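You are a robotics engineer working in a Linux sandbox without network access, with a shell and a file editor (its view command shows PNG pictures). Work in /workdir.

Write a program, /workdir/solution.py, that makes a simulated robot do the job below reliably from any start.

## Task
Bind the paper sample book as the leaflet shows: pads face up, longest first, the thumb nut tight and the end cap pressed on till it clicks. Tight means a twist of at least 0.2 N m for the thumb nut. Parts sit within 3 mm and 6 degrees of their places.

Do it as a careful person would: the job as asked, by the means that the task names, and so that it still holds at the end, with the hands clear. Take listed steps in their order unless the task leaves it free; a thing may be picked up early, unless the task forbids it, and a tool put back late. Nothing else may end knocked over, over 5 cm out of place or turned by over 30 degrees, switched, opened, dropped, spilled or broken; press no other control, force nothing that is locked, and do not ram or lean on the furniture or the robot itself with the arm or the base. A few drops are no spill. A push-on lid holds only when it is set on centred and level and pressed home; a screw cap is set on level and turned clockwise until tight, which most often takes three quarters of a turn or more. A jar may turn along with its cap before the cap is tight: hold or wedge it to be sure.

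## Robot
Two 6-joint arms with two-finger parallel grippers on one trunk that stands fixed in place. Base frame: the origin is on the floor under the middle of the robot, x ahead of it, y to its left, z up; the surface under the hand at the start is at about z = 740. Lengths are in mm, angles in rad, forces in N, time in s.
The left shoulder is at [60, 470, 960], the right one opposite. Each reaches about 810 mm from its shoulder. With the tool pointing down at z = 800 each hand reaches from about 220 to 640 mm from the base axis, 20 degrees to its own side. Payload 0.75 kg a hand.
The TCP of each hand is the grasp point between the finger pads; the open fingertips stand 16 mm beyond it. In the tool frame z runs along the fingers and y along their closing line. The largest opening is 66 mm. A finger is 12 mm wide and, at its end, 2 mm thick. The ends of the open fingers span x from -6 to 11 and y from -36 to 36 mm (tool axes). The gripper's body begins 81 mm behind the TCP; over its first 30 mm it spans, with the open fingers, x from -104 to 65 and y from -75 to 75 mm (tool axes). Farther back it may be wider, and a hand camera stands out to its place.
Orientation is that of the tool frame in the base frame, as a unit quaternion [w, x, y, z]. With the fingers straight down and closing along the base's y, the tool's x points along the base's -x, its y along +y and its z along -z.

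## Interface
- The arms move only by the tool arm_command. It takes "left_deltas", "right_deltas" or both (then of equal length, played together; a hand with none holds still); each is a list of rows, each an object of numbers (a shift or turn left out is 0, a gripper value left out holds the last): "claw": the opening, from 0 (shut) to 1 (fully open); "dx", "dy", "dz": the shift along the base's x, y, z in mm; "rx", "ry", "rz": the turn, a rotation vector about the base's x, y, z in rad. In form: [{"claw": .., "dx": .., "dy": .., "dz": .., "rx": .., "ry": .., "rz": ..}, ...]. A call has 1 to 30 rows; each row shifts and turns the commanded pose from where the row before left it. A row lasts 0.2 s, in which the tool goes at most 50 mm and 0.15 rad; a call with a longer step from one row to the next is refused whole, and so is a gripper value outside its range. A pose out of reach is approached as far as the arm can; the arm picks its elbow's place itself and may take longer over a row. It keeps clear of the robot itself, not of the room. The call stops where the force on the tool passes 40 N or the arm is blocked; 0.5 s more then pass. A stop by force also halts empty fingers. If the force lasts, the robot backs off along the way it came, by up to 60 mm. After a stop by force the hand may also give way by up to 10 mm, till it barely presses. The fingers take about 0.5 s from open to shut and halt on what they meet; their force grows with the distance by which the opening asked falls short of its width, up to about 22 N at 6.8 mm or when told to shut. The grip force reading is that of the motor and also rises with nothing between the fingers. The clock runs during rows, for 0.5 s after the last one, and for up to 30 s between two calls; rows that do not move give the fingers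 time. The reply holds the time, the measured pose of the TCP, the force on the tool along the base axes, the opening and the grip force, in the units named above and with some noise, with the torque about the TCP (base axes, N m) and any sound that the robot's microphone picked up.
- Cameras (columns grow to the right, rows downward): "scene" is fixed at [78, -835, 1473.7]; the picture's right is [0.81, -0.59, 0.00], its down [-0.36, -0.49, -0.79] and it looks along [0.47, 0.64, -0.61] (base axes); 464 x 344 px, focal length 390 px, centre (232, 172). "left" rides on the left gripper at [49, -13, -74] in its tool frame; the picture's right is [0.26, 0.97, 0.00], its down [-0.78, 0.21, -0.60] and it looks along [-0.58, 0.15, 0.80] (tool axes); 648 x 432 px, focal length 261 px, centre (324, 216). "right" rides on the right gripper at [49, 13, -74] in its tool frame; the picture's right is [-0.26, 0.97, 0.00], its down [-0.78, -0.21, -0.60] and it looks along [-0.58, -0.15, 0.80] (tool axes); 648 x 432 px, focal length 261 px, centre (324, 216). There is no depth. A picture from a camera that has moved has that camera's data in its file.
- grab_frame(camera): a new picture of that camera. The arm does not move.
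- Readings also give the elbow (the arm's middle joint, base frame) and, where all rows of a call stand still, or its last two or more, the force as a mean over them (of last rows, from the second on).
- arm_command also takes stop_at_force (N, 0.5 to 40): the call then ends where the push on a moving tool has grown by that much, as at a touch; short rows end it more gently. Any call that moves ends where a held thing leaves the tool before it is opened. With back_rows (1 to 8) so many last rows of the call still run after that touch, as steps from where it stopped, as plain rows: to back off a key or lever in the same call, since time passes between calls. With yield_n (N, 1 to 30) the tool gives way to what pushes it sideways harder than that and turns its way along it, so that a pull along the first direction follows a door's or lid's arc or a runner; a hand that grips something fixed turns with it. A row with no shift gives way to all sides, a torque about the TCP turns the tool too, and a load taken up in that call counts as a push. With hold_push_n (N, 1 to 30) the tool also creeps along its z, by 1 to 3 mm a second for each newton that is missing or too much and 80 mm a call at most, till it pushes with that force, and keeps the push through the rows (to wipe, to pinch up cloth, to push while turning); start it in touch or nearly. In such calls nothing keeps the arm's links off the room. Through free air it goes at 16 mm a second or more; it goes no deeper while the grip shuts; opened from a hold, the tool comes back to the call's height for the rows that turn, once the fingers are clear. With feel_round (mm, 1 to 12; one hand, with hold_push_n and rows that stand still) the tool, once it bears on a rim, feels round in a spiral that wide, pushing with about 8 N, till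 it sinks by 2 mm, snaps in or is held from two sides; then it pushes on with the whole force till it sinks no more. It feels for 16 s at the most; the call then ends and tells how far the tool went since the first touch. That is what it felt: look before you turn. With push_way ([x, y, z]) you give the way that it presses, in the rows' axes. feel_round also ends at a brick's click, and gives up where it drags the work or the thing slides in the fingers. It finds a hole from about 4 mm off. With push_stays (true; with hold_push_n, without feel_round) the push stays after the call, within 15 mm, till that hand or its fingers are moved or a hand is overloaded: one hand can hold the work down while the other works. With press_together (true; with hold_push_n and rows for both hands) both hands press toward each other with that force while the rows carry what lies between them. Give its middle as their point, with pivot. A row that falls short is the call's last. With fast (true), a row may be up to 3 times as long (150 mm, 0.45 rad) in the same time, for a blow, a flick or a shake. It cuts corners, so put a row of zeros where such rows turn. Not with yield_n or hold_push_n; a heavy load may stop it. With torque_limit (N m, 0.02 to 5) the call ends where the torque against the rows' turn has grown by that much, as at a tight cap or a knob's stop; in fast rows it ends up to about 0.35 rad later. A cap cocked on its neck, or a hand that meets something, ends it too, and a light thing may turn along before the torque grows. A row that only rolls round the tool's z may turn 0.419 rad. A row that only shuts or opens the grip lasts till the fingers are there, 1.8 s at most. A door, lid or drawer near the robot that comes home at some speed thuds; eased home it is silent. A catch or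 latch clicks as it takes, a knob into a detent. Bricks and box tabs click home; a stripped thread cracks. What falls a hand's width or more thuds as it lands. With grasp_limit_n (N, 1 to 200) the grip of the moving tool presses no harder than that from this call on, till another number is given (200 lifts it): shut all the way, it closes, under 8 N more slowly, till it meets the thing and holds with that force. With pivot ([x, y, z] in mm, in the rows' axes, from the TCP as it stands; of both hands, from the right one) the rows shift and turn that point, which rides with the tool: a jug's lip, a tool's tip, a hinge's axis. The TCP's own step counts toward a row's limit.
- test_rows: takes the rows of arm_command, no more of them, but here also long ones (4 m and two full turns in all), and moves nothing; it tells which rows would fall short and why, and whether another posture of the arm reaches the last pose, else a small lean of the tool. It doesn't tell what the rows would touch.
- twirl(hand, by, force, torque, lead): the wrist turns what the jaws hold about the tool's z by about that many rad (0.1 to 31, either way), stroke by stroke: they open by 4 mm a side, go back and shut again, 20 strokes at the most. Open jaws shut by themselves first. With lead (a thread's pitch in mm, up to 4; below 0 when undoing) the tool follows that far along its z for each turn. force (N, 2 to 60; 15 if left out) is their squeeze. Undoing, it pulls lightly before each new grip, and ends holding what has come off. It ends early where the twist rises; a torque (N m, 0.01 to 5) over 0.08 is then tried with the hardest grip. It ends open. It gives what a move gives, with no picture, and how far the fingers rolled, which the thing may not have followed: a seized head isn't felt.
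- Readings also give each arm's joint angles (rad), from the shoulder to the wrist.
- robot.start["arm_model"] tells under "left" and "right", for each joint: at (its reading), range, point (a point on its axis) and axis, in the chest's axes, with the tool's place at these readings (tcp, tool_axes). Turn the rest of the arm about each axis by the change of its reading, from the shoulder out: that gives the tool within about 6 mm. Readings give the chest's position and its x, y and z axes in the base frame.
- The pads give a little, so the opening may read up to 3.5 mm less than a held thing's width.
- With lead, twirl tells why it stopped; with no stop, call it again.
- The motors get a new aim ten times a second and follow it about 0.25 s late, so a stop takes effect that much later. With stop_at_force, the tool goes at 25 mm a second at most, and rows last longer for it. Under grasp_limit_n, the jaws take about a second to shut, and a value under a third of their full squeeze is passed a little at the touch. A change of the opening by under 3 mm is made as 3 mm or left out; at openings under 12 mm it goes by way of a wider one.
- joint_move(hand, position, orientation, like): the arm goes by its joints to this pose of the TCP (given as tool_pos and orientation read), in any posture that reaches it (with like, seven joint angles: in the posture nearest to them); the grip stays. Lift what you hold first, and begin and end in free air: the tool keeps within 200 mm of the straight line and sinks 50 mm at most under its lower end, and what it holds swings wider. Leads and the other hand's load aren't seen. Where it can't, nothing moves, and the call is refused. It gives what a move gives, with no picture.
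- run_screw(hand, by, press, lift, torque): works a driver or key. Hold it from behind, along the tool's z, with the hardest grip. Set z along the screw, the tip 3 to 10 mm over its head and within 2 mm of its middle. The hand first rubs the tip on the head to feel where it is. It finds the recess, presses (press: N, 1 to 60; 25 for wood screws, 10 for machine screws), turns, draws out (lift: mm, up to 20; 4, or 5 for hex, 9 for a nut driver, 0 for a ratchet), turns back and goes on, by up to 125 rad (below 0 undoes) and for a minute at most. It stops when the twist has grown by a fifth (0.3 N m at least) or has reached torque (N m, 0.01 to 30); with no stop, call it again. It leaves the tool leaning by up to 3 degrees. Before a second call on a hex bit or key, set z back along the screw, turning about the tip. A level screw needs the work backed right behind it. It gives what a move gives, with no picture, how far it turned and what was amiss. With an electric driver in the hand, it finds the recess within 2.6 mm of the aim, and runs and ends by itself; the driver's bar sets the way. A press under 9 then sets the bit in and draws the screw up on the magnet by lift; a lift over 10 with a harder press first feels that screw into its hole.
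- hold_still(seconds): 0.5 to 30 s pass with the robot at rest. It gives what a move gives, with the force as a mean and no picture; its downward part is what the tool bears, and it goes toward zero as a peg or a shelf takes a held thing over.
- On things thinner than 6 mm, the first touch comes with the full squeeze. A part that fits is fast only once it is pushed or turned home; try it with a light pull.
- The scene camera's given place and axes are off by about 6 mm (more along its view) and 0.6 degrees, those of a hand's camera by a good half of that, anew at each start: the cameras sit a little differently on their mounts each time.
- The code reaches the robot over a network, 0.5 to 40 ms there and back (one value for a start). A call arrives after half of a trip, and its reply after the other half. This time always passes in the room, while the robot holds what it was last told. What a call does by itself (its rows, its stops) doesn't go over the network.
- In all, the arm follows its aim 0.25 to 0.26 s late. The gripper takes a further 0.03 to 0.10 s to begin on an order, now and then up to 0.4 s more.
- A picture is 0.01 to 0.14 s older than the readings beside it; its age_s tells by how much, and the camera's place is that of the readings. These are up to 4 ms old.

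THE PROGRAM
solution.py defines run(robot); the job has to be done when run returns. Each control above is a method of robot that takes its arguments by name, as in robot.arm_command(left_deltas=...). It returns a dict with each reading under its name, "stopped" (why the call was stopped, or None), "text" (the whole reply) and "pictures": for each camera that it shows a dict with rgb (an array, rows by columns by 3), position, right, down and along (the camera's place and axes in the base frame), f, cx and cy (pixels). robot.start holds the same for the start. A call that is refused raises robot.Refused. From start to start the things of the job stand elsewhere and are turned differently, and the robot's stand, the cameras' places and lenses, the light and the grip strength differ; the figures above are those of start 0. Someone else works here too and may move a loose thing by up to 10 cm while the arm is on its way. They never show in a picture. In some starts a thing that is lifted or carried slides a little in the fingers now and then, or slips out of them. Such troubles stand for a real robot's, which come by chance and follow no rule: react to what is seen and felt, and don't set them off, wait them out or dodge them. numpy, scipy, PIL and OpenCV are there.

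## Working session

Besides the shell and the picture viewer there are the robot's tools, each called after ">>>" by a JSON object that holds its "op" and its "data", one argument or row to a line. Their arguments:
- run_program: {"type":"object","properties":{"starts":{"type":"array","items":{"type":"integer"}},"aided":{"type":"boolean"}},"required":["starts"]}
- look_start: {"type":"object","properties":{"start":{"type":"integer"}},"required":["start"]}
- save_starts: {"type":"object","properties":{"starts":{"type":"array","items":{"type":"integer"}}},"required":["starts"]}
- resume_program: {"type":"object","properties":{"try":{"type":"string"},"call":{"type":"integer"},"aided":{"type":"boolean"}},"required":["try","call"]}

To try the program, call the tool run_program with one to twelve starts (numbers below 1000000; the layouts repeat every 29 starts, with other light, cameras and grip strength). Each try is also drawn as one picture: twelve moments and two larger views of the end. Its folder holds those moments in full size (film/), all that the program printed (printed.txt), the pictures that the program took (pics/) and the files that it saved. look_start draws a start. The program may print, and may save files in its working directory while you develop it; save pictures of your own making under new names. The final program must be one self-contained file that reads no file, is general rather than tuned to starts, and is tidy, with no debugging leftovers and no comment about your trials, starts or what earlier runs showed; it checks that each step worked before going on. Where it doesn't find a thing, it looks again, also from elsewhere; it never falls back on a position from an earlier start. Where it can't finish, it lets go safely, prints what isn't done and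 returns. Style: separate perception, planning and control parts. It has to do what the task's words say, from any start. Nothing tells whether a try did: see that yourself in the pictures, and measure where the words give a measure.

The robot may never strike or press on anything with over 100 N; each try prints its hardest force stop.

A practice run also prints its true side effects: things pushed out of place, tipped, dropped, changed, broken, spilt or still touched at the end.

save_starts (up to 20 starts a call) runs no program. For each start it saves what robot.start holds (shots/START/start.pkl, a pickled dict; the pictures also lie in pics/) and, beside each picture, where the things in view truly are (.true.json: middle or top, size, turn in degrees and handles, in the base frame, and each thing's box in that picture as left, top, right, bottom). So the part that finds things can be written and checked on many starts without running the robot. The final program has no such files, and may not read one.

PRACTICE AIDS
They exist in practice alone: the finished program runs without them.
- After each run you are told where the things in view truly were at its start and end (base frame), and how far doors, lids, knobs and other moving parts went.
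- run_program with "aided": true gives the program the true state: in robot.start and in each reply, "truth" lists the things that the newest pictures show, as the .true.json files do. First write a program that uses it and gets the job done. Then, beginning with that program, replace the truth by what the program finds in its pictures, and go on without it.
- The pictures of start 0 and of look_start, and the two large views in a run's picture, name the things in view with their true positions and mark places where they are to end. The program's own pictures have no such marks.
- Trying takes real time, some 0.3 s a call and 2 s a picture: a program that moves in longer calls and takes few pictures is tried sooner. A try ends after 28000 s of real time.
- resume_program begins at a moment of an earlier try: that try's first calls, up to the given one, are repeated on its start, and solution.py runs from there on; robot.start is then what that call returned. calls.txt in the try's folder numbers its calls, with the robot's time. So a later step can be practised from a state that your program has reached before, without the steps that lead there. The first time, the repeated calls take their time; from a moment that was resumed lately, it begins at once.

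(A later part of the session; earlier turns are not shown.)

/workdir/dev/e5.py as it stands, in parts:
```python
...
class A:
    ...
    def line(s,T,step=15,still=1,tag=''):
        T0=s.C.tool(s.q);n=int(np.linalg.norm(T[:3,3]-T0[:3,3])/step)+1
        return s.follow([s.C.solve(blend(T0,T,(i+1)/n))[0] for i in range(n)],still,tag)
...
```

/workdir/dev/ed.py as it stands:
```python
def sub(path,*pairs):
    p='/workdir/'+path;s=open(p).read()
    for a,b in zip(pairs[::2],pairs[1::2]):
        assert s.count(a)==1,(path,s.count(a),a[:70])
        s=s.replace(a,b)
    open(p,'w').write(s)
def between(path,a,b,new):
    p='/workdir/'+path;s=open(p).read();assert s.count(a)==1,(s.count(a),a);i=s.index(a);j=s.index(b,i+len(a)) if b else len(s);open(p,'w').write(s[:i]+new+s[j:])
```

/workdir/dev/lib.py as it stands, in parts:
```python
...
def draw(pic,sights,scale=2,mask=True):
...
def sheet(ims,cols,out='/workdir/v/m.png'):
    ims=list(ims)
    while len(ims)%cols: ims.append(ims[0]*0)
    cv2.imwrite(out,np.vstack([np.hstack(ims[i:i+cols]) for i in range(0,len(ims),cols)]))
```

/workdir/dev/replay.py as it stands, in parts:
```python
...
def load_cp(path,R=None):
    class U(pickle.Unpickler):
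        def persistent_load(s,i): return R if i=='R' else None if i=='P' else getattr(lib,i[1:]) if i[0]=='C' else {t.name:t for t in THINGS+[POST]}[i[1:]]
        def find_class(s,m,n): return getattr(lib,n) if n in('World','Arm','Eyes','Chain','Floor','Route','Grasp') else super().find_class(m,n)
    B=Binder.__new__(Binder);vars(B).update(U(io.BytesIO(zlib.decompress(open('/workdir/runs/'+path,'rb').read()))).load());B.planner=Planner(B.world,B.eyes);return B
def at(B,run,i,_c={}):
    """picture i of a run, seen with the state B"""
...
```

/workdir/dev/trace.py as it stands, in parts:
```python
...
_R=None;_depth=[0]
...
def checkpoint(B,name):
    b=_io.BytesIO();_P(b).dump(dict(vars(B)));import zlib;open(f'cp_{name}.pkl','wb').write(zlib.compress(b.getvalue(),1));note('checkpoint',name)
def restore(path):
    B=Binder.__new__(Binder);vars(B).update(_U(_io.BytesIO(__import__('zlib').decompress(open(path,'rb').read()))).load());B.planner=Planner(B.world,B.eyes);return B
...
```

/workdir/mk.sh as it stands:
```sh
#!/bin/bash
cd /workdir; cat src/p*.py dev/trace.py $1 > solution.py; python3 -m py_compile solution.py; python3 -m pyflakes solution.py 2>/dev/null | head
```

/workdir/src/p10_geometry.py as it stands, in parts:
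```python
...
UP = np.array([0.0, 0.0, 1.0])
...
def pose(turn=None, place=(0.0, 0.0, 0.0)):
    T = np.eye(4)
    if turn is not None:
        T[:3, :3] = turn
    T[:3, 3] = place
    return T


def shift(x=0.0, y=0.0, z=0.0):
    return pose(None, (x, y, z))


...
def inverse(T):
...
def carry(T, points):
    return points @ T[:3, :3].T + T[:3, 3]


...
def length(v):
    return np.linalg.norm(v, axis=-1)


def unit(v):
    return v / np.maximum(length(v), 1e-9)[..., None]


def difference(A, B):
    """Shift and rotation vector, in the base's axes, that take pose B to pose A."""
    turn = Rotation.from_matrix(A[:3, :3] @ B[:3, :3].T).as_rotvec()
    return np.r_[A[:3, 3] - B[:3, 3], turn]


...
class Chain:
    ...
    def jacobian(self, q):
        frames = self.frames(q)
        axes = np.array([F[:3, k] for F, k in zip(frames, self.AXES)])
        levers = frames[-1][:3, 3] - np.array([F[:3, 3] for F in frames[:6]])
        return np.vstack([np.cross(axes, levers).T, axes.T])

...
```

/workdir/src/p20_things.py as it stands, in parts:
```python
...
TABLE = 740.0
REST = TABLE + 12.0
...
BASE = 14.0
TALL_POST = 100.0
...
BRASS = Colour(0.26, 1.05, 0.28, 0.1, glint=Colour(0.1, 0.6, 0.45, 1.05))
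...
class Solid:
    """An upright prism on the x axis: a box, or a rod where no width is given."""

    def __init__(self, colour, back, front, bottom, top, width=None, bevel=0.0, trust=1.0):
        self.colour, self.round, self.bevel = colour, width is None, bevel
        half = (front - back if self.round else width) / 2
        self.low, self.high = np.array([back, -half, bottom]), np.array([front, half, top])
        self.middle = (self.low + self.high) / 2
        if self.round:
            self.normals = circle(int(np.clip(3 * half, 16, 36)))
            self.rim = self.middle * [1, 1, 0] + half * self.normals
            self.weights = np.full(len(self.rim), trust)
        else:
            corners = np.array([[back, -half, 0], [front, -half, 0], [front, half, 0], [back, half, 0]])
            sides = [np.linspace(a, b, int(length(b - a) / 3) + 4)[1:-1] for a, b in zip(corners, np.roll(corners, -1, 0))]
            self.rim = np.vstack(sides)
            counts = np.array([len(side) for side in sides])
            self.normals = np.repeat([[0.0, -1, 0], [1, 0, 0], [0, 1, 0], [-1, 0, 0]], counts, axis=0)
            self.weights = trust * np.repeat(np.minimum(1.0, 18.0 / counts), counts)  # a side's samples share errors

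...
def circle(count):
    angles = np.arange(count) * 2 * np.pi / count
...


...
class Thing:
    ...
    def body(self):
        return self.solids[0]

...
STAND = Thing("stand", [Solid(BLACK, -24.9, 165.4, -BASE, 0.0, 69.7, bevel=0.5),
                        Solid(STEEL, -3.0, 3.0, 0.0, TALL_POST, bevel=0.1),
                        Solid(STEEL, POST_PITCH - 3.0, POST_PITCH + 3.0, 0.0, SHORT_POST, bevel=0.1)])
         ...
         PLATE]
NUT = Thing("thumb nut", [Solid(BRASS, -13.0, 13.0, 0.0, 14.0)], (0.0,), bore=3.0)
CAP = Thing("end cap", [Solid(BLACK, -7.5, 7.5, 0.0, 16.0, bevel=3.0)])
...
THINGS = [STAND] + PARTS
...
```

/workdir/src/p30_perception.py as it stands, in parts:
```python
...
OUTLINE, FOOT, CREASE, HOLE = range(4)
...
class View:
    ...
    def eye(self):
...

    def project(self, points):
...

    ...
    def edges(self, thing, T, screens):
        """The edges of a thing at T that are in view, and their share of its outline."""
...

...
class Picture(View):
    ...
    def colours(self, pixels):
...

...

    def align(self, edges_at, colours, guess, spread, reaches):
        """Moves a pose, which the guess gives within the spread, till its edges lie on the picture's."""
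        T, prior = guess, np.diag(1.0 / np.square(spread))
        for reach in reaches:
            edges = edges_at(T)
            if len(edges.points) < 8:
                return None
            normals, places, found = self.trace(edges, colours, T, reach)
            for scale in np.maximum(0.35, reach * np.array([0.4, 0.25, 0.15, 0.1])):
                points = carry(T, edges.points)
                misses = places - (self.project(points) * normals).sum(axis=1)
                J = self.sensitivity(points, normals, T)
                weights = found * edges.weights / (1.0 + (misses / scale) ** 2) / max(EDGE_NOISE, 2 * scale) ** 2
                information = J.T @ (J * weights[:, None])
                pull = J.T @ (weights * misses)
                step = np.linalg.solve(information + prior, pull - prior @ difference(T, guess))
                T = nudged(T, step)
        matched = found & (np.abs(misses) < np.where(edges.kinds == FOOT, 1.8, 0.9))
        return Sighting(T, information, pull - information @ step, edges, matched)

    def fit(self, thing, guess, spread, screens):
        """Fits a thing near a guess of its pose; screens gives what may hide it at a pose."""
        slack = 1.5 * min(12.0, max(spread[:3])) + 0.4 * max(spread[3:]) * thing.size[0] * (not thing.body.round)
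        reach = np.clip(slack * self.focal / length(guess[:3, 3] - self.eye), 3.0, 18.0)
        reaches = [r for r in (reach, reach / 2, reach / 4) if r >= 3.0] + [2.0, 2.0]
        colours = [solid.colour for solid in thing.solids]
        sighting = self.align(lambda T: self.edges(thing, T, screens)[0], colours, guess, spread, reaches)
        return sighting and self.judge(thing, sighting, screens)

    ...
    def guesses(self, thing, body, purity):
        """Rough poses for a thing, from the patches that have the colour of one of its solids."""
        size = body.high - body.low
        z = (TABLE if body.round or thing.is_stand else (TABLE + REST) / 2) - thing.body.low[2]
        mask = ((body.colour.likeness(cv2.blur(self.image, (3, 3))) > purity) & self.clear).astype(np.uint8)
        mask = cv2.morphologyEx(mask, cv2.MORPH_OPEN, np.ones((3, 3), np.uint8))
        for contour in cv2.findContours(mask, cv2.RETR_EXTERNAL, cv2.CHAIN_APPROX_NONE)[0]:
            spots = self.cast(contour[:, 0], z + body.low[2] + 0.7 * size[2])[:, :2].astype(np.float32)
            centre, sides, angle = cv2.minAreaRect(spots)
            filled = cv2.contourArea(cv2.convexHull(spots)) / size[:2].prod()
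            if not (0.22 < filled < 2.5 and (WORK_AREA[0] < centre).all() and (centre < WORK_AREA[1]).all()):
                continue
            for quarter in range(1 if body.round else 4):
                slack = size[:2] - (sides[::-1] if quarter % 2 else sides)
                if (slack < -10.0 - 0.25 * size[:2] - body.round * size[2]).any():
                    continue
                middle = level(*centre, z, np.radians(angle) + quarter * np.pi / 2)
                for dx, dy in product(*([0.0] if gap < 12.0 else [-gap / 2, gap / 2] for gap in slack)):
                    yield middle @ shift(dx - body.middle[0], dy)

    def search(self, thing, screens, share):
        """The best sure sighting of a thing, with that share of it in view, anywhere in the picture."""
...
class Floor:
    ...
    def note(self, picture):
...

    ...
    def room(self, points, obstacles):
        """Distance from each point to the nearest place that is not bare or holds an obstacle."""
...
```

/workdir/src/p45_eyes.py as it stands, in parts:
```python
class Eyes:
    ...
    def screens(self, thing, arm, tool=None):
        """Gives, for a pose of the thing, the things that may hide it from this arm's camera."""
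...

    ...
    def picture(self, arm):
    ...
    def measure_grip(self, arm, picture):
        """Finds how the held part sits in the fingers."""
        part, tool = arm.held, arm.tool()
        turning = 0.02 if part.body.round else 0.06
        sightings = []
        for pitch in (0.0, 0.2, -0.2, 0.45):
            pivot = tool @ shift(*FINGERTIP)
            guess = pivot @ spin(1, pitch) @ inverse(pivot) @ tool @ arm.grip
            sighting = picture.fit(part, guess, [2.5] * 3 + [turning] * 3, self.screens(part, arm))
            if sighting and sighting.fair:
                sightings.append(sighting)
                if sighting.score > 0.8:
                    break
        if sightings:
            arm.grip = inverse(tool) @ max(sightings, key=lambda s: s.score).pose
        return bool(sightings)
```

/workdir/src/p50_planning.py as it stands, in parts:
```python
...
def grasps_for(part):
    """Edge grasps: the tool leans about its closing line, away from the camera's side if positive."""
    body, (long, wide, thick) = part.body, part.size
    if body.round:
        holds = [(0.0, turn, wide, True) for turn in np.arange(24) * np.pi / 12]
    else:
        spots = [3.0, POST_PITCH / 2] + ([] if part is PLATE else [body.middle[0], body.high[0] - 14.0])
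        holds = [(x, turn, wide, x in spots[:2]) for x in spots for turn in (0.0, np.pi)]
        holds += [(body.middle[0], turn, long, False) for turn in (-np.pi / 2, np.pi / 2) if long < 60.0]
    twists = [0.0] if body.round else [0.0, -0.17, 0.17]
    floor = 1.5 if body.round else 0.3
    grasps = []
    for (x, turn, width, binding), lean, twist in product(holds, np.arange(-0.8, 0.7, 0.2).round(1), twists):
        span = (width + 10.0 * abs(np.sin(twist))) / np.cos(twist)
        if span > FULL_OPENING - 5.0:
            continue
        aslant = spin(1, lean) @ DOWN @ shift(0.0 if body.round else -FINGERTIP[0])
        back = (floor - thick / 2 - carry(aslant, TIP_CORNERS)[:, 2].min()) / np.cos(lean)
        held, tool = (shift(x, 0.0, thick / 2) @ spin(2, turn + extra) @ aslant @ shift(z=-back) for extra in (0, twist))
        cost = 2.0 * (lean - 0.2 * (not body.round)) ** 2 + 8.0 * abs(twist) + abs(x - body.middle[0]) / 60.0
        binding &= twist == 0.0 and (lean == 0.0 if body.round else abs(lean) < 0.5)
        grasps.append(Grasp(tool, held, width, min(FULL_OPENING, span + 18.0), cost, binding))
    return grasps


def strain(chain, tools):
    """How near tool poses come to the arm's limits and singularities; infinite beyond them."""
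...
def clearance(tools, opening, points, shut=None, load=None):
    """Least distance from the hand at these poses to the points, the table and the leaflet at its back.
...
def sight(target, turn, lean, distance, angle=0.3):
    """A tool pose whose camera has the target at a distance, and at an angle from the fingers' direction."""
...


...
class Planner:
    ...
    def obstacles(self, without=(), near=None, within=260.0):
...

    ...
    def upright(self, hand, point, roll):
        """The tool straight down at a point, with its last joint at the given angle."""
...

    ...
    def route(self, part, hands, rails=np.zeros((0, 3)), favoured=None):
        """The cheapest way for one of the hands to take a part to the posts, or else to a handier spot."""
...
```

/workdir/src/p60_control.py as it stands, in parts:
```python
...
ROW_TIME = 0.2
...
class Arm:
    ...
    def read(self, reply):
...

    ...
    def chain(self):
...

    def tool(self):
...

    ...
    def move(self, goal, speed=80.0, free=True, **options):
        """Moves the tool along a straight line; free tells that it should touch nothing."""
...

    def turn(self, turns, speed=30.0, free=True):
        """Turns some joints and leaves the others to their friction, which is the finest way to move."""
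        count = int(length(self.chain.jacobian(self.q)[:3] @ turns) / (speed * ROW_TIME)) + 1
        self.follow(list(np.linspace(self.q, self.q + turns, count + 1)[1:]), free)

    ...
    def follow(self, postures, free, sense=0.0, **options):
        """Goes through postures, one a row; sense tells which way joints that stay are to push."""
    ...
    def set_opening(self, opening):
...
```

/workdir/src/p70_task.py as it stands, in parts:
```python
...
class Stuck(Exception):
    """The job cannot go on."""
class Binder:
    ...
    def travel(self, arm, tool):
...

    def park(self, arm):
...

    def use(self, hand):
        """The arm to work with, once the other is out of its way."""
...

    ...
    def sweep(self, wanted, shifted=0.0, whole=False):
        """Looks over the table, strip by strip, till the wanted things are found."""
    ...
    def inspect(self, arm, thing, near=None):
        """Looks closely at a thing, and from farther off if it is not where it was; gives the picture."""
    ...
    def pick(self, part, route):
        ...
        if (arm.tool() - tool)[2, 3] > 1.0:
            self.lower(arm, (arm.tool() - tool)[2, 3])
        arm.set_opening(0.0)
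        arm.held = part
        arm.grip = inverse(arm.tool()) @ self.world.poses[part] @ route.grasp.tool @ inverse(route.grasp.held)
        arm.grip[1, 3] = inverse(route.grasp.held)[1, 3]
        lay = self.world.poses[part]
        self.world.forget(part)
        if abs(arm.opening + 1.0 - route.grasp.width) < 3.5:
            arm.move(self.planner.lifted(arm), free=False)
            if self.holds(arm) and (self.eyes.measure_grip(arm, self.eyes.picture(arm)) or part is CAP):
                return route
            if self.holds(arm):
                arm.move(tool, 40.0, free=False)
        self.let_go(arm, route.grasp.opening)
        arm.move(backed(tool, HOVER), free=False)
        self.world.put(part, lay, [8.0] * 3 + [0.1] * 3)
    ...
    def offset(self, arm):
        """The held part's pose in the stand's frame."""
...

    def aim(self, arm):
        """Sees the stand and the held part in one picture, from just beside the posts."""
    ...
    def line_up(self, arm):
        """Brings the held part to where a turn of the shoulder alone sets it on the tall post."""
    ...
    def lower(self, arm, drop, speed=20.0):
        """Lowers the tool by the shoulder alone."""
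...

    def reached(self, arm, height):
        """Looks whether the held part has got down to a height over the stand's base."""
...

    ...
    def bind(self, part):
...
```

```bash
cd /workdir/dev && python3 - <<'E'
from ed import *
sub('src/p20_things.py','width=None, bevel=0.0, trust=1.0):\n        self.colour, self.round, self.bevel = colour, width is None, bevel',
 'width=None, bevel=0.0, knurl=0.0, trust=1.0):\n        self.colour, self.round, self.bevel, self.knurl = colour, width is None, bevel, knurl',
 'NUT = Thing("thumb nut", [Solid(BRASS, -13.0, 13.0, 0.0, 14.0)]','NUT = Thing("thumb nut", [Solid(BRASS, -13.25, 13.25, 0.0, 14.0, knurl=0.4)]',
 'circle(int(np.clip(3 * half, 16, 36)))','circle(int(np.clip(4 * half, 16, 53)))')
sub('src/p30_perception.py','def align(self, edges_at, colours, guess, spread, reaches):','def align(self, edges_at, colours, guess, spread, reaches, ragged=0.0):',
 'np.maximum(0.35, reach * np.array([0.4, 0.25, 0.15, 0.1])):','np.maximum(0.35 + ragged, reach * np.array([0.4, 0.25, 0.15, 0.1])):',
 'np.where(edges.kinds == FOOT, 1.8, 0.9))','np.where(edges.kinds == FOOT, 1.8, 0.9) + ragged)',
 '''        reach = np.clip(slack * self.focal / length(guess[:3, 3] - self.eye), 3.0, 18.0)
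        reaches = [r for r in (reach, reach / 2, reach / 4) if r >= 3.0] + [2.0, 2.0]
''','''        scale = self.focal / length(guess[:3, 3] - self.eye)
        reach, ragged = np.clip(slack * scale, 3.0, 18.0), thing.body.knurl * scale
        reaches = [r for r in (reach, reach / 2, reach / 4) if r >= 3.0] + [2.0 + ragged] * 2
''','colours, guess, spread, reaches)\n        return sighting and','colours, guess, spread, reaches, ragged)\n        return sighting and')
sub('src/p70_task.py','if abs(arm.opening + 1.0 - route.grasp.width) < 3.5:','if -2.5 < route.grasp.width - arm.opening < 5.0:')
E
cat > n1.py <<'E'
from replay import *
B=load_cp('016_start17/cp_thumb.pkl');ims=[]
for i in (83,96,109,125,138,151):
    arm,p=at(B,'016_start17',i)
    g=p.search(NUT,B.eyes.screens(NUT,arm),0.3);print(i,g.pose[:3,3],g.score,g.marks)
    u=p.project(g.pose[None,:3,3])[0].astype(int)*3
    ims.append(draw(p,[g],3)[u[1]-150:u[1]+150,u[0]-150:u[0]+150])
B=load_cp('016_start17/cp_nutheld.pkl');g0=B.arms['right'].grip.copy()
for i in (132,145,158,171,184,223):
    arm,p=at(B,'016_start17',i);arm.grip=pose(g0[:3,:3],[0,0,17.5])
    g=p.fit(NUT,arm.tool()@arm.grip,[2.5]*3+[.02]*3,B.eyes.screens(NUT,arm));print(i,(inverse(arm.tool())@g.pose)[:3,2:].T,g.score,g.share)
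    u=p.project(g.pose[None,:3,3])[0].astype(int)*3
    ims.append(draw(p,[g],3)[u[1]-100:u[1]+200,u[0]-150:u[0]+150])
sheet(ims,6)
E
python3 n1.py
```

```text
83 [ 452.11 -118.81  739.24] 0.9523809523809523 1.0
96 [ 451.7  -118.29  740.78] 0.9365079365079365 1.0
109 [ 449.56 -118.82  740.99] 0.9047619047619048 1.0
125 [ 334.   -142.86  741.81] 0.8095238095238095 1.0
138 [ 336.04 -143.26  741.64] 0.7936507936507936 1.0
151 [ 339.4  -144.8   742.21] 0.8253968253968254 1.0
132 [[-0.43  0.   -0.9 ]
 [-1.03  0.47 17.21]] 0.6737193386805684 0.6031746031746031
145 [[-0.43  0.   -0.9 ]
 [ 0.35  0.29 16.91]] 0.14197803537050882 0.5714285714285714
158 [[-0.43 -0.   -0.9 ]
 [-0.64  0.68 17.51]] 0.7538334695916427 0.6031746031746031
171 [[-0.43 -0.   -0.9 ]
 [ 0.48  0.53 18.48]] 0.6311476340419367 0.5714285714285714
184 [[-0.43 -0.   -0.9 ]
 [ 0.44 -0.56 18.36]] 0.7443510264158248 0.6507936507936508
223 [[-0.43 -0.   -0.9 ]
 [-1.09  0.57 17.18]] 0.7805050799721165 0.6031746031746031
```

View /workdir/v/m.png

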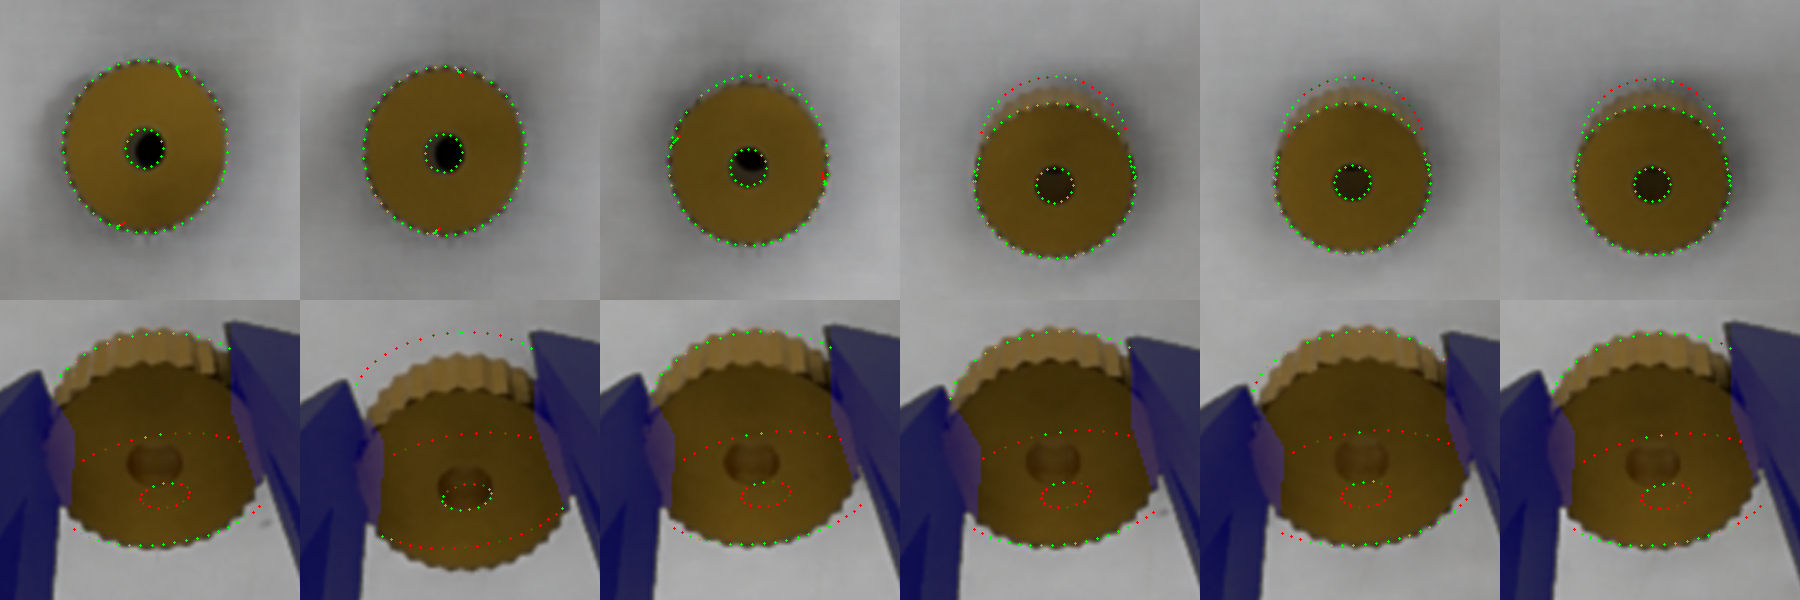

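```bash
cat > /workdir/dev/x2.py <<'E'

def _run(robot):
    B=Binder(robot);B.sweep(THINGS,whole=True)
    for part in (NUT,CAP):
        arm=B.use('right');B.inspect(arm,part);T=B.world.poses[part]
        tools=np.array([sight(T[:3,3]+8*UP,t,lean,d,0.75) for t in np.arange(12)*np.pi/6 for lean in(-.2,-.35,-.5) for d in (150,190,230)])
        c=strain(arm.chain,tools);room=clearance(tools,66.,B.planner.obstacles())
        el=np.array([np.arcsin(unit((t@B.world.mounts['right'])[:3,3]-T[:3,3])[2]) for t in tools])
        d=np.array([length((t@B.world.mounts['right'])[:3,3]-T[:3,3]) for t in tools])
        k=np.argmin(np.where(np.isfinite(c)&(room>8),el+d/600+.05*c,9));print(part.name,el[k],d[k],room[k])
        B.travel(arm,tools[k]);p=B.eyes.picture(arm);note('side',part);checkpoint(B,'side'+part.name[:3])
    B.park(arm)
E
cd /workdir && ./mk.sh dev/x2.py
```

```text
(no output)
```

>>> {"op": "run_program", "data": {
  "starts": [17],
  "aided": true
}}

```text
start 17: the program ran to its end; ended at 47 s after 45 calls; force stops 0; side effects: none; picture: runs/017_start17/film.png
truly, at the start (base frame, mm): sample book stand middle [572.0, -164.0, 797.0], turned -6.0 degrees; white sample pad middle [502.0, 45.0, 755.0], turned -84.0 degrees; pink sample pad middle [672.0, -395.0, 755.0], turned -94.0 degrees; yellow sample pad middle [502.0, -395.0, 755.0], turned -88.0 degrees; blue sample pad middle [586.0, 50.0, 755.0], turned -89.0 degrees; green sample pad middle [417.0, 40.0, 755.0], turned -84.0 degrees; orange sample pad middle [587.0, -395.0, 755.0], turned -94.0 degrees; purple sample pad middle [411.0, 212.0, 755.0], turned -88.0 degrees; cream sample pad middle [571.0, -551.0, 755.0], turned -89.0 degrees; red sample pad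 middle [581.0, 212.0, 755.0], turned -87.0 degrees; cover board middle [496.0, 212.0, 754.0], turned -87.0 degrees; clamp plate middle [329.0, -308.0, 743.0], turned 178.0 degrees; thumb nut middle [445.0, -121.0, 747.0], turned 174.0 degrees; end cap middle [367.0, -443.0, 748.0], turned -78.0 degrees; slat rest middle [502.0, 45.0, 746.0], turned -87.0 degrees; slat rest middle [496.0, 212.0, 746.0], turned -90.0 degrees
truly, at the end (base frame, mm): sample book stand middle [572.0, -164.0, 797.0], turned -6.0 degrees; white sample pad middle [502.0, 45.0, 755.0], turned -84.0 degrees; pink sample pad middle [672.0, -395.0, 755.0], turned -94.0 degrees; yellow sample pad middle [502.0, -395.0, 755.0], turned -88.0 degrees; blue sample pad middle [586.0, 50.0, 755.0], turned -89.0 degrees; green sample pad middle [417.0, 40.0, 755.0], turned -84.0 degrees; orange sample pad middle [587.0, -395.0, 755.0], turned -94.0 degrees; purple sample pad middle [411.0, 212.0, 755.0], turned -88.0 degrees; cream sample pad middle [571.0, -551.0, 755.0], turned -89.0 degrees; red sample pad middle [581.0, 212.0, 755.0], turned -87.0 degrees; cover board middle [496.0, 212.0, 754.0], turned -87.0 degrees; clamp plate middle [329.0, -308.0, 743.0], turned 178.0 degrees; thumb nut middle [445.0, -121.0, 747.0], turned 174.0 degrees; end cap middle [367.0, -443.0, 748.0], turned -78.0 degrees; slat rest middle [587.0, -395.0, 746.0], turned -90.0 degrees; green quoin middle [555.0, 690.0, 750.0], turned -95.0 degrees
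thumb nut 0.37292533859997934 149.99598802123478 38.015045799101244
end cap 0.37292533859997906 149.99598802123487 33.60615419915926
cpu 13
```

```bash
cd /workdir/dev && grep side ../runs/017_start17/notes.txt; cat > n2.py <<'E'
from replay import *
import re
ims=[]
for part,l in zip((NUT,CAP),[l for l in open('/workdir/runs/017_start17/notes.txt') if ' side ' in l.replace('#',' ') and 'check' not in l]):
    i=int(re.search(r'#(\d+)',l).group(1))
    B=load_cp(f'017_start17/cp_side{part.name[:3]}.pkl');arm,p=at(B,'017_start17',i)
    T=B.world.poses[part];c=T[:3,3];side=unit(np.cross(UP,p.eye-c))
    # rectify onto the vertical plane through the axis
    u,v=np.meshgrid(np.arange(-20,20,.05),np.arange(28,-12,-.05))
    im=np.clip(p.colours(p.project(c+u[...,None]*side+v[...,None]*UP))*230,0,255).astype(np.uint8)[:,:,::-1].copy()
    for z in range(0,18,2): cv2.line(im,(0,int((28-z)*20)),(40,int((28-z)*20)),(0,0,255),1);cv2.putText(im,str(z),(45,int((28-z)*20)+5),0,.5,(0,0,255))
    for x in range(-14,15,2): cv2.line(im,(int((x+20)*20),760),(int((x+20)*20),800),(0,0,255),1)
    ims.append(im)
sheet(ims,2)
E
python3 n2.py
```

```text
  37.6 #38  side thumb
  37.6 #38  checkpoint sidethu
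  44.2 #44  side end
  44.2 #44  checkpoint sideend
```

View /workdir/v/m.png

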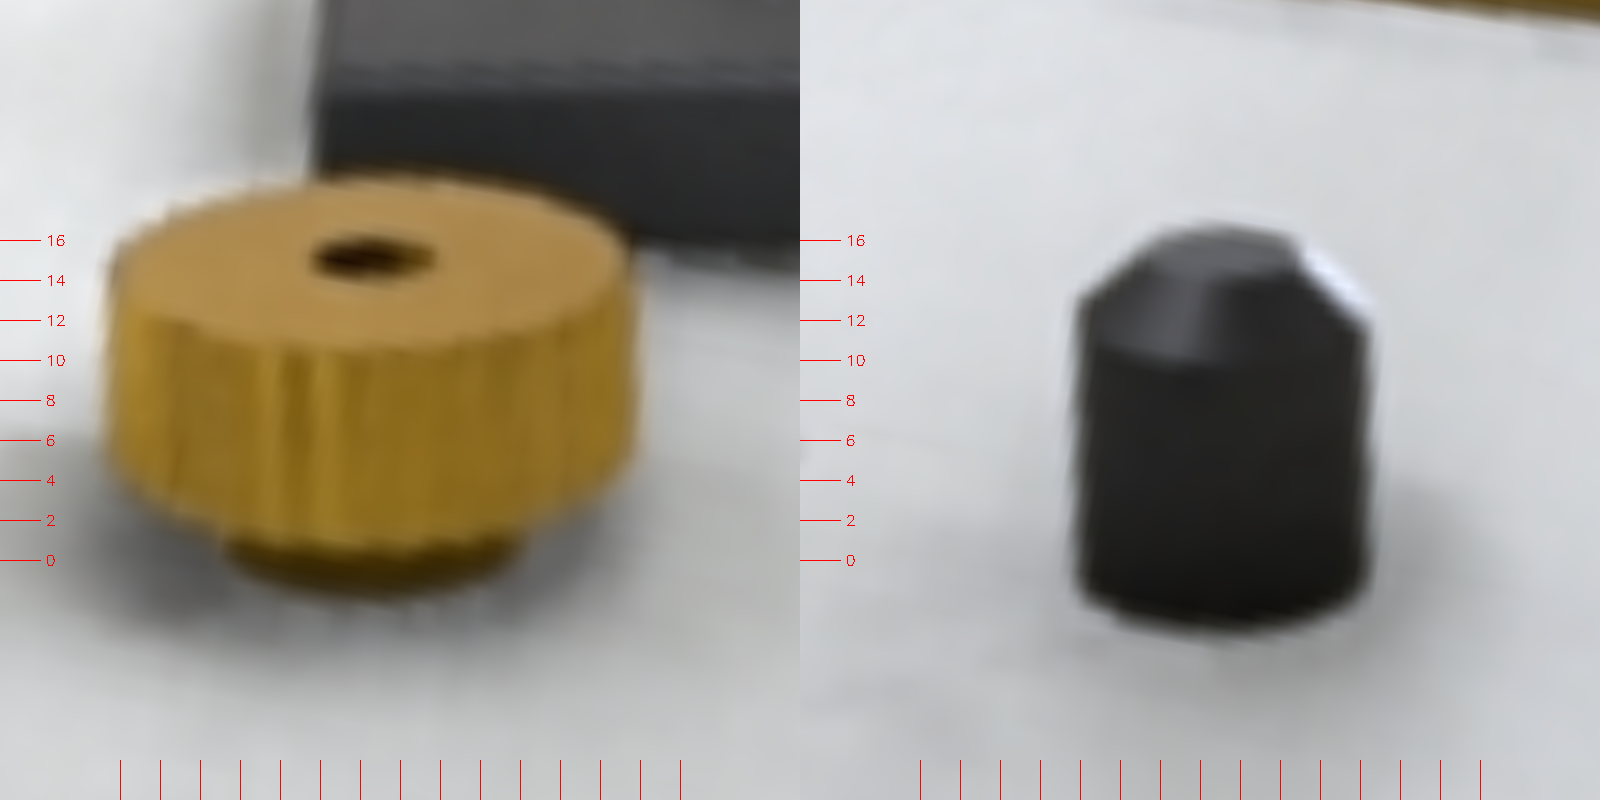

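```bash
cd /workdir/dev && python3 - <<'E'
from ed import *
sub('src/p20_things.py','Solid(BRASS, -13.25, 13.25, 0.0, 14.0, knurl=0.4)], (0.0,), bore=3.0)','Solid(BRASS, -13.25, 13.25, 4.5, 14.0, knurl=0.4)], (0.0,), bore=3.0)  # its head')
sub('src/p30_perception.py','z = (TABLE if body.round or thing.is_stand else (TABLE + REST) / 2) - thing.body.low[2]','z = TABLE + BASE if thing.is_stand else TABLE if body.round else (TABLE + REST) / 2')
sub('src/p50_planning.py','    body, (long, wide, thick) = part.body, part.size\n','    body, (long, wide, _), middle = part.body, part.size, part.body.middle[2]\n',
'floor = 1.5 if body.round else 0.3','floor = max(2.0, body.low[2] - 0.5) if body.round else 0.3',
'(floor - thick / 2 - carry','(floor - middle - carry','shift(x, 0.0, thick / 2) @ spin','shift(x, 0.0, middle) @ spin')
sub('src/p45_eyes.py','for pitch in (0.0, 0.2, -0.2, 0.45):','for pitch in (0.0,) if part.body.round else (0.0, 0.2, -0.2, 0.45):')
E
cat > /workdir/dev/x3.py <<'E'

def tr(name,r=None):
    r=r or _R.log[-1][2]
    note('TRUTH',[(t['centre'],t['yaw'],t['tilt']) for t in r.get('truth',[]) if any(n in t['name'] for n in name)].__repr__())
def _screw(self,arm,part):
    if not self.aim(arm): raise Stuck('aim')
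    self.line_up(arm)
    self.lower(arm,self.offset(arm)[2,3]-TALL_POST+4.5)
    ok=self.reached(arm,TALL_POST-4.5);tr(['nut','stand'])
    checkpoint(self,'mounted')
    for k in range(5):
        r=self.robot.twirl(hand=arm.hand,by=6.28,lead=2.0);arm.read(r);note('tool',arm.tool(),arm.opening,arm.q,r[arm.hand+'_force'])
        self.eyes.picture(arm);tr(['nut','stand'])
    raise Stuck('end')
Binder.screw_on=_screw
def _run(robot):
    B=Binder(robot);B.sweep(THINGS,whole=True)
    try: B.bind(NUT)
    except Stuck as e: print(e)
E
cd /workdir && ./mk.sh dev/x3.py
```

```text
(no output)
```

>>> {"op": "run_program", "data": {
  "starts": [17],
  "aided": true
}}

```text
start 17: the program ran to its end; ended at 203 s after 75 calls; force stops 0; side effects: sw base is still touched; picture: runs/018_start17/film.png
truly, at the start (base frame, mm): sample book stand middle [572.0, -164.0, 797.0], turned -6.0 degrees; white sample pad middle [502.0, 45.0, 755.0], turned -84.0 degrees; pink sample pad middle [672.0, -395.0, 755.0], turned -94.0 degrees; yellow sample pad middle [502.0, -395.0, 755.0], turned -88.0 degrees; blue sample pad middle [586.0, 50.0, 755.0], turned -89.0 degrees; green sample pad middle [417.0, 40.0, 755.0], turned -84.0 degrees; orange sample pad middle [587.0, -395.0, 755.0], turned -94.0 degrees; purple sample pad middle [411.0, 212.0, 755.0], turned -88.0 degrees; cream sample pad middle [571.0, -551.0, 755.0], turned -89.0 degrees; red sample pad middle [581.0, 212.0, 755.0], turned -87.0 degrees; cover board middle [496.0, 212.0, 754.0], turned -87.0 degrees; clamp plate middle [329.0, -308.0, 743.0], turned 178.0 degrees; thumb nut middle [445.0, -121.0, 747.0], turned 174.0 degrees; end cap middle [367.0, -443.0, 748.0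], turned -78.0 degrees; slat rest middle [502.0, 45.0, 746.0], turned -87.0 degrees; slat rest middle [496.0, 212.0, 746.0], turned -90.0 degrees
truly, at the end (base frame, mm): sample book stand middle [571.0, -165.0, 797.0], turned -5.0 degrees; white sample pad middle [502.0, 45.0, 755.0], turned -84.0 degrees; pink sample pad middle [672.0, -395.0, 755.0], turned -94.0 degrees; yellow sample pad middle [502.0, -395.0, 755.0], turned -88.0 degrees; blue sample pad middle [586.0, 50.0, 755.0], turned -89.0 degrees; green sample pad middle [417.0, 40.0, 755.0], turned -84.0 degrees; orange sample pad middle [587.0, -395.0, 755.0], turned -94.0 degrees; purple sample pad middle [411.0, 212.0, 755.0], turned -88.0 degrees; cream sample pad middle [571.0, -551.0, 755.0], turned -89.0 degrees; red sample pad middle [581.0, 212.0, 755.0], turned -87.0 degrees; cover board middle [496.0, 212.0, 754.0], turned -87.0 degrees; clamp plate middle [329.0, -308.0, 743.0], turned 178.0 degrees; thumb nut middle [501.0, -158.0, 841.0], turned -39.0 degrees; end cap middle [367.0, -443.0, 748.0], turned -78.0 degrees; slat rest middle [502.0, 45.0, 746.0], turned -87.0 degrees; slat rest middle [587.0, -395.0, 746.0], turned -90.0 degrees
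end
cpu 14
```

```bash
cd /workdir/runs/018_start17 && grep -A80 "bind thumb" notes.txt | grep -v "move R" | cut -c1-260
```

```text
  32.4 #32  > bind thumb
  32.4 #32   > pick thumb route[right c9.4 x-1 lean11 turn135 w26 (332.0,-144.0,740.0 y-60.0 s0.0)]
  32.4 #32    > inspect R thumb (450.5,-117.2,759.2 y-25.3 s11.5)
  36.0 #35     < observe r thumb sh1.00 sc1.00 sp0.06 mk1.00 (452.7,-118.5,740.0 y22.2 s0.0)
  36.0 #35    < inspect pic
  42.2 #40    < set_opening R 0.00 23.00
  43.7 #42    grip True [-0.61  0.93  0.39  0.04 -0.03  0.  ] tip [ 3.68 -3.99  4.12]
  43.7 #42   < pick route[right c7.5 x-1 lean11 turn135 w26 (332.0,-144.0,740.0 y-60.0 s0.0)]
  43.7 #42   > put_down R (332.0,-144.0,740.0 y-60.0 s0.0)
  45.5 #44    grip True [-0.09  0.09  0.04  0.03 -0.01  0.  ] tip [ 3.77 -4.07  4.08]
  50.6 #48   > pick thumb route[right c0.6 x0 lean0 turn60 w26 ]
  50.6 #48    > inspect R thumb (331.3,-143.1,760.7 y179.9 s0.3)
  53.1 #51     < observe r thumb sh1.00 sc0.95 sp0.09 mk1.00 (331.7,-143.3,740.0 y-60.1 s0.0)
  53.1 #51    < inspect pic
  59.0 #56    < set_opening R 0.00 24.60
  60.5 #58    grip True [ 0.41  0.51  0.37 -0.05  0.07 -0.  ] tip [-1.62 -2.57  2.71]
  60.5 #58   < pick route[right c-0.8 x0 lean0 turn60 w26 ]
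  60.5 #58   > aim R
  63.3 #61    grip True [-0.13  0.05 -0.43 -0.1   0.06  0.  ] tip [-1.49 -2.63  3.13]
  63.3 #61    < observe r stand sh0.67 sc0.98 sp0.01 mk0.92 (509.6,-155.0,753.7 y-5.6 s0.0)
  63.3 #61   < aim True
  66.4 #63   < line_up [  0.81   1.25 106.51   0.63   0.08 -18.07]
  67.9 #64   turn [ 0. 20.  0.  0.  0.  0.] err [-0.2  0.8 -4.9  2.2  2.1  1. ] [0.45 0.68 1.  ]
  67.9 #65    grip True [-0.12 -0.1   0.23  0.05 -0.1   0.  ] tip [-1.36 -2.52  2.91]
  67.9 #65   < reached 95.50 True [ -0.9    0.35  96.58  -0.12   0.83 -18.13]
  67.9 #65   TRUTH [([572.0, -164.0, 797.0], -6.0, 0), ([502.0, -158.0, 856.0], 130.0, 0)]
  67.9 #65   checkpoint mounted
 107.0 #66   ! twirl fingers rolled: 2.845 strokes: 4 stopped: the grip shut on nothing
 107.0 #66   tool (508.9,-157.5,865.3 y67.6 s1.9) 5.30 [ 0.63  0.8   0.97 -0.05  1.42  2.6 ] [-3.80 -2.00 0.40]
 107.0 #67   TRUTH [([572.0, -164.0, 797.0], -6.0, 0), ([502.0, -157.0, 841.0], -38.0, 0)]
 132.8 #68   ! twirl fingers rolled: 0.593 strokes: 3 stopped: the arm has no room for the strokes
 132.8 #68   tool (508.3,-156.7,865.8 y47.9 s1.6) 5.30 [ 0.63  0.8   0.98 -0.04  1.41  2.94] [17.80 12.40 5.60]
 132.8 #69   TRUTH [([571.0, -164.0, 797.0], -5.0, 0), ([501.0, -158.0, 841.0], -38.0, 0)]
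 156.0 #70   ! twirl fingers rolled: 0.052 strokes: 3 stopped: the arm has no room for the strokes
 156.0 #70   tool (507.4,-157.2,864.6 y40.2 s2.2) 5.30 [ 0.62  0.79  0.99 -0.02  1.4   3.06] [7.40 6.40 3.20]
 156.0 #71   TRUTH [([571.0, -164.0, 797.0], -5.0, 0), ([501.0, -158.0, 841.0], -38.0, 0)]
 180.0 #72   ! twirl fingers rolled: 0.244 strokes: 3 stopped: the arm has no room for the strokes
 180.0 #72   tool (507.1,-158.0,865.1 y41.3 s2.4) 5.30 [ 0.62  0.79  1.   -0.02  1.4   3.04] [1.40 0.70 -0.10]
 180.0 #73   TRUTH [([571.0, -164.0, 797.0], -5.0, 0), ([501.0, -158.0, 841.0], -39.0, 0)]
 202.8 #74   ! twirl fingers rolled: 0.052 strokes: 3 stopped: the arm has no room for the strokes
 202.8 #74   tool (506.3,-158.7,864.3 y39.6 s3.2) 5.60 [ 0.61  0.79  1.   -0.    1.4   3.06] [5.90 7.40 2.30]
 202.8 #75   TRUTH [([571.0, -165.0, 797.0], -5.0, 0), ([501.0, -158.0, 841.0], -39.0, 0)]
```

```bash
cd /workdir/dev && python3 - <<'E'
from ed import *
sub('src/p60_control.py','count = int(length(self.chain.jacobian(self.q)[:3] @ turns) / (speed * ROW_TIME)) + 1\n        self.follow(list(np.linspace(self.q, self.q + turns, count + 1)[1:]), free)',
'count = int(max(length(self.chain.jacobian(self.q)[:3] @ turns) / (speed * ROW_TIME), length(turns) / 0.14)) + 1\n        self.follow(list(np.linspace(self.q, self.q + turns, count + 1)[1:]), free, **options)',
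'def turn(self, turns, speed=30.0, free=True):','def turn(self, turns, speed=30.0, free=True, **options):')
E
cat > /workdir/dev/x4.py <<'E'

def tr(name,r=None):
    r=r or _R.log[-1][2]
    return [(t['centre'],t['yaw'],t['tilt']) for t in r.get('truth',[]) if any(n in t['name'] for n in name)].__repr__()
def st(B,arm,tag,pic=True):
    r=arm.reply
    if pic: B.eyes.picture(arm)
    note('ST',tag,arm.q[5],arm.opening,difference(inverse(B.world.poses[STAND])@arm.tool()@arm.grip,np.eye(4))[:3],np.array(r[arm.hand+'_force']),np.array(r[arm.hand+'_ft_torque']),tr(['nut','stand']) if pic else '')
def _run(robot):
    B=restore('/workdir/runs/018_start17/cp_mounted.pkl');arm=B.arms['right'];E=np.eye(6)[5]
    st(B,arm,'start')
    arm.turn(E*-1.,free=False);st(B,arm,'ccw')
    arm.turn(E*(-2.6-arm.q[5]),free=False);st(B,arm,'ccw')
    def at(h): return B.planner.upright(arm.hand,carry(B.world.poses[STAND],h*UP),arm.q[5])@shift(*-arm.grip[:3,3])
    for h in (86,82,79,77):
        arm.move(at(h),30.,free=False);st(B,arm,f'down{h}')
    for s in range(4):
        for k in range(6):
            arm.turn(E*.85,free=False);st(B,arm,'cw',k%2)
        arm.set_opening(36.);st(B,arm,'open')
        z=[t for t in _R.log[-1][2]['truth'] if 'nut' in t['name']][0]['centre'][2]-7-754
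        arm.turn(E*(-2.6-arm.q[5]));arm.move(at(z),30.);arm.set_opening(0.);st(B,arm,'regrip')
    arm.set_opening(40.)
E
cd /workdir && ./mk.sh dev/x4.py; grep -c . runs/018_start17/calls.txt; sed -n 65p runs/018_start17/calls.txt
```

```text
75
65 67.9 s grab_frame
```

>>> {"op": "resume_program", "data": {
  "try": "018_start17",
  "call": 65,
  "aided": true
}}

```text
start 17: the program ran to its end; ended at 183 s after 78 calls; force stops 0; side effects: none; picture: runs/019_start17/film.png
truly, at the start (base frame, mm): sample book stand middle [572.0, -164.0, 797.0], turned -6.0 degrees; white sample pad middle [502.0, 45.0, 755.0], turned -84.0 degrees; pink sample pad middle [672.0, -395.0, 755.0], turned -94.0 degrees; yellow sample pad middle [502.0, -395.0, 755.0], turned -88.0 degrees; blue sample pad middle [586.0, 50.0, 755.0], turned -89.0 degrees; green sample pad middle [417.0, 40.0, 755.0], turned -84.0 degrees; orange sample pad middle [587.0, -395.0, 755.0], turned -94.0 degrees; purple sample pad middle [411.0, 212.0, 755.0], turned -88.0 degrees; cream sample pad middle [571.0, -551.0, 755.0], turned -89.0 degrees; red sample pad middle [581.0, 212.0, 755.0], turned -87.0 degrees; cover board middle [496.0, 212.0, 754.0], turned -87.0 degrees; clamp plate middle [329.0, -308.0, 743.0], turned 178.0 degrees; thumb nut middle [445.0, -121.0, 747.0], turned 174.0 degrees; end cap middle [367.0, -443.0, 748.0], turned -78.0 degrees; slat rest middle [502.0, 45.0, 746.0], turned -87.0 degrees; slat rest middle [496.0, 212.0, 746.0], turned -90.0 degrees
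truly, at the end (base frame, mm): sample book stand middle [567.0, -164.0, 797.0], turned -5.0 degrees; white sample pad middle [502.0, 45.0, 755.0], turned -84.0 degrees; pink sample pad middle [672.0, -395.0, 755.0], turned -94.0 degrees; yellow sample pad middle [502.0, -395.0, 755.0], turned -88.0 degrees; blue sample pad middle [586.0, 50.0, 755.0], turned -89.0 degrees; green sample pad middle [417.0, 40.0, 755.0], turned -84.0 degrees; orange sample pad middle [587.0, -395.0, 755.0], turned -94.0 degrees; purple sample pad middle [411.0, 212.0, 755.0], turned -88.0 degrees; cream sample pad middle [571.0, -551.0, 755.0], turned -89.0 degrees; red sample pad middle [581.0, 212.0, 755.0], turned -87.0 degrees; cover board middle [496.0, 212.0, 754.0], turned -87.0 degrees; clamp plate middle [329.0, -308.0, 743.0], turned 178.0 degrees; thumb nut middle [497.0, -157.0, 838.0], turned -91.0 degrees; end cap middle [367.0, -443.0, 748.0], turned -78.0 degrees; slat rest middle [502.0, 45.0, 746.0], turned -87.0 degrees; slat rest middle [587.0, -395.0, 746.0], turned -90.0 degrees
cpu 2
```

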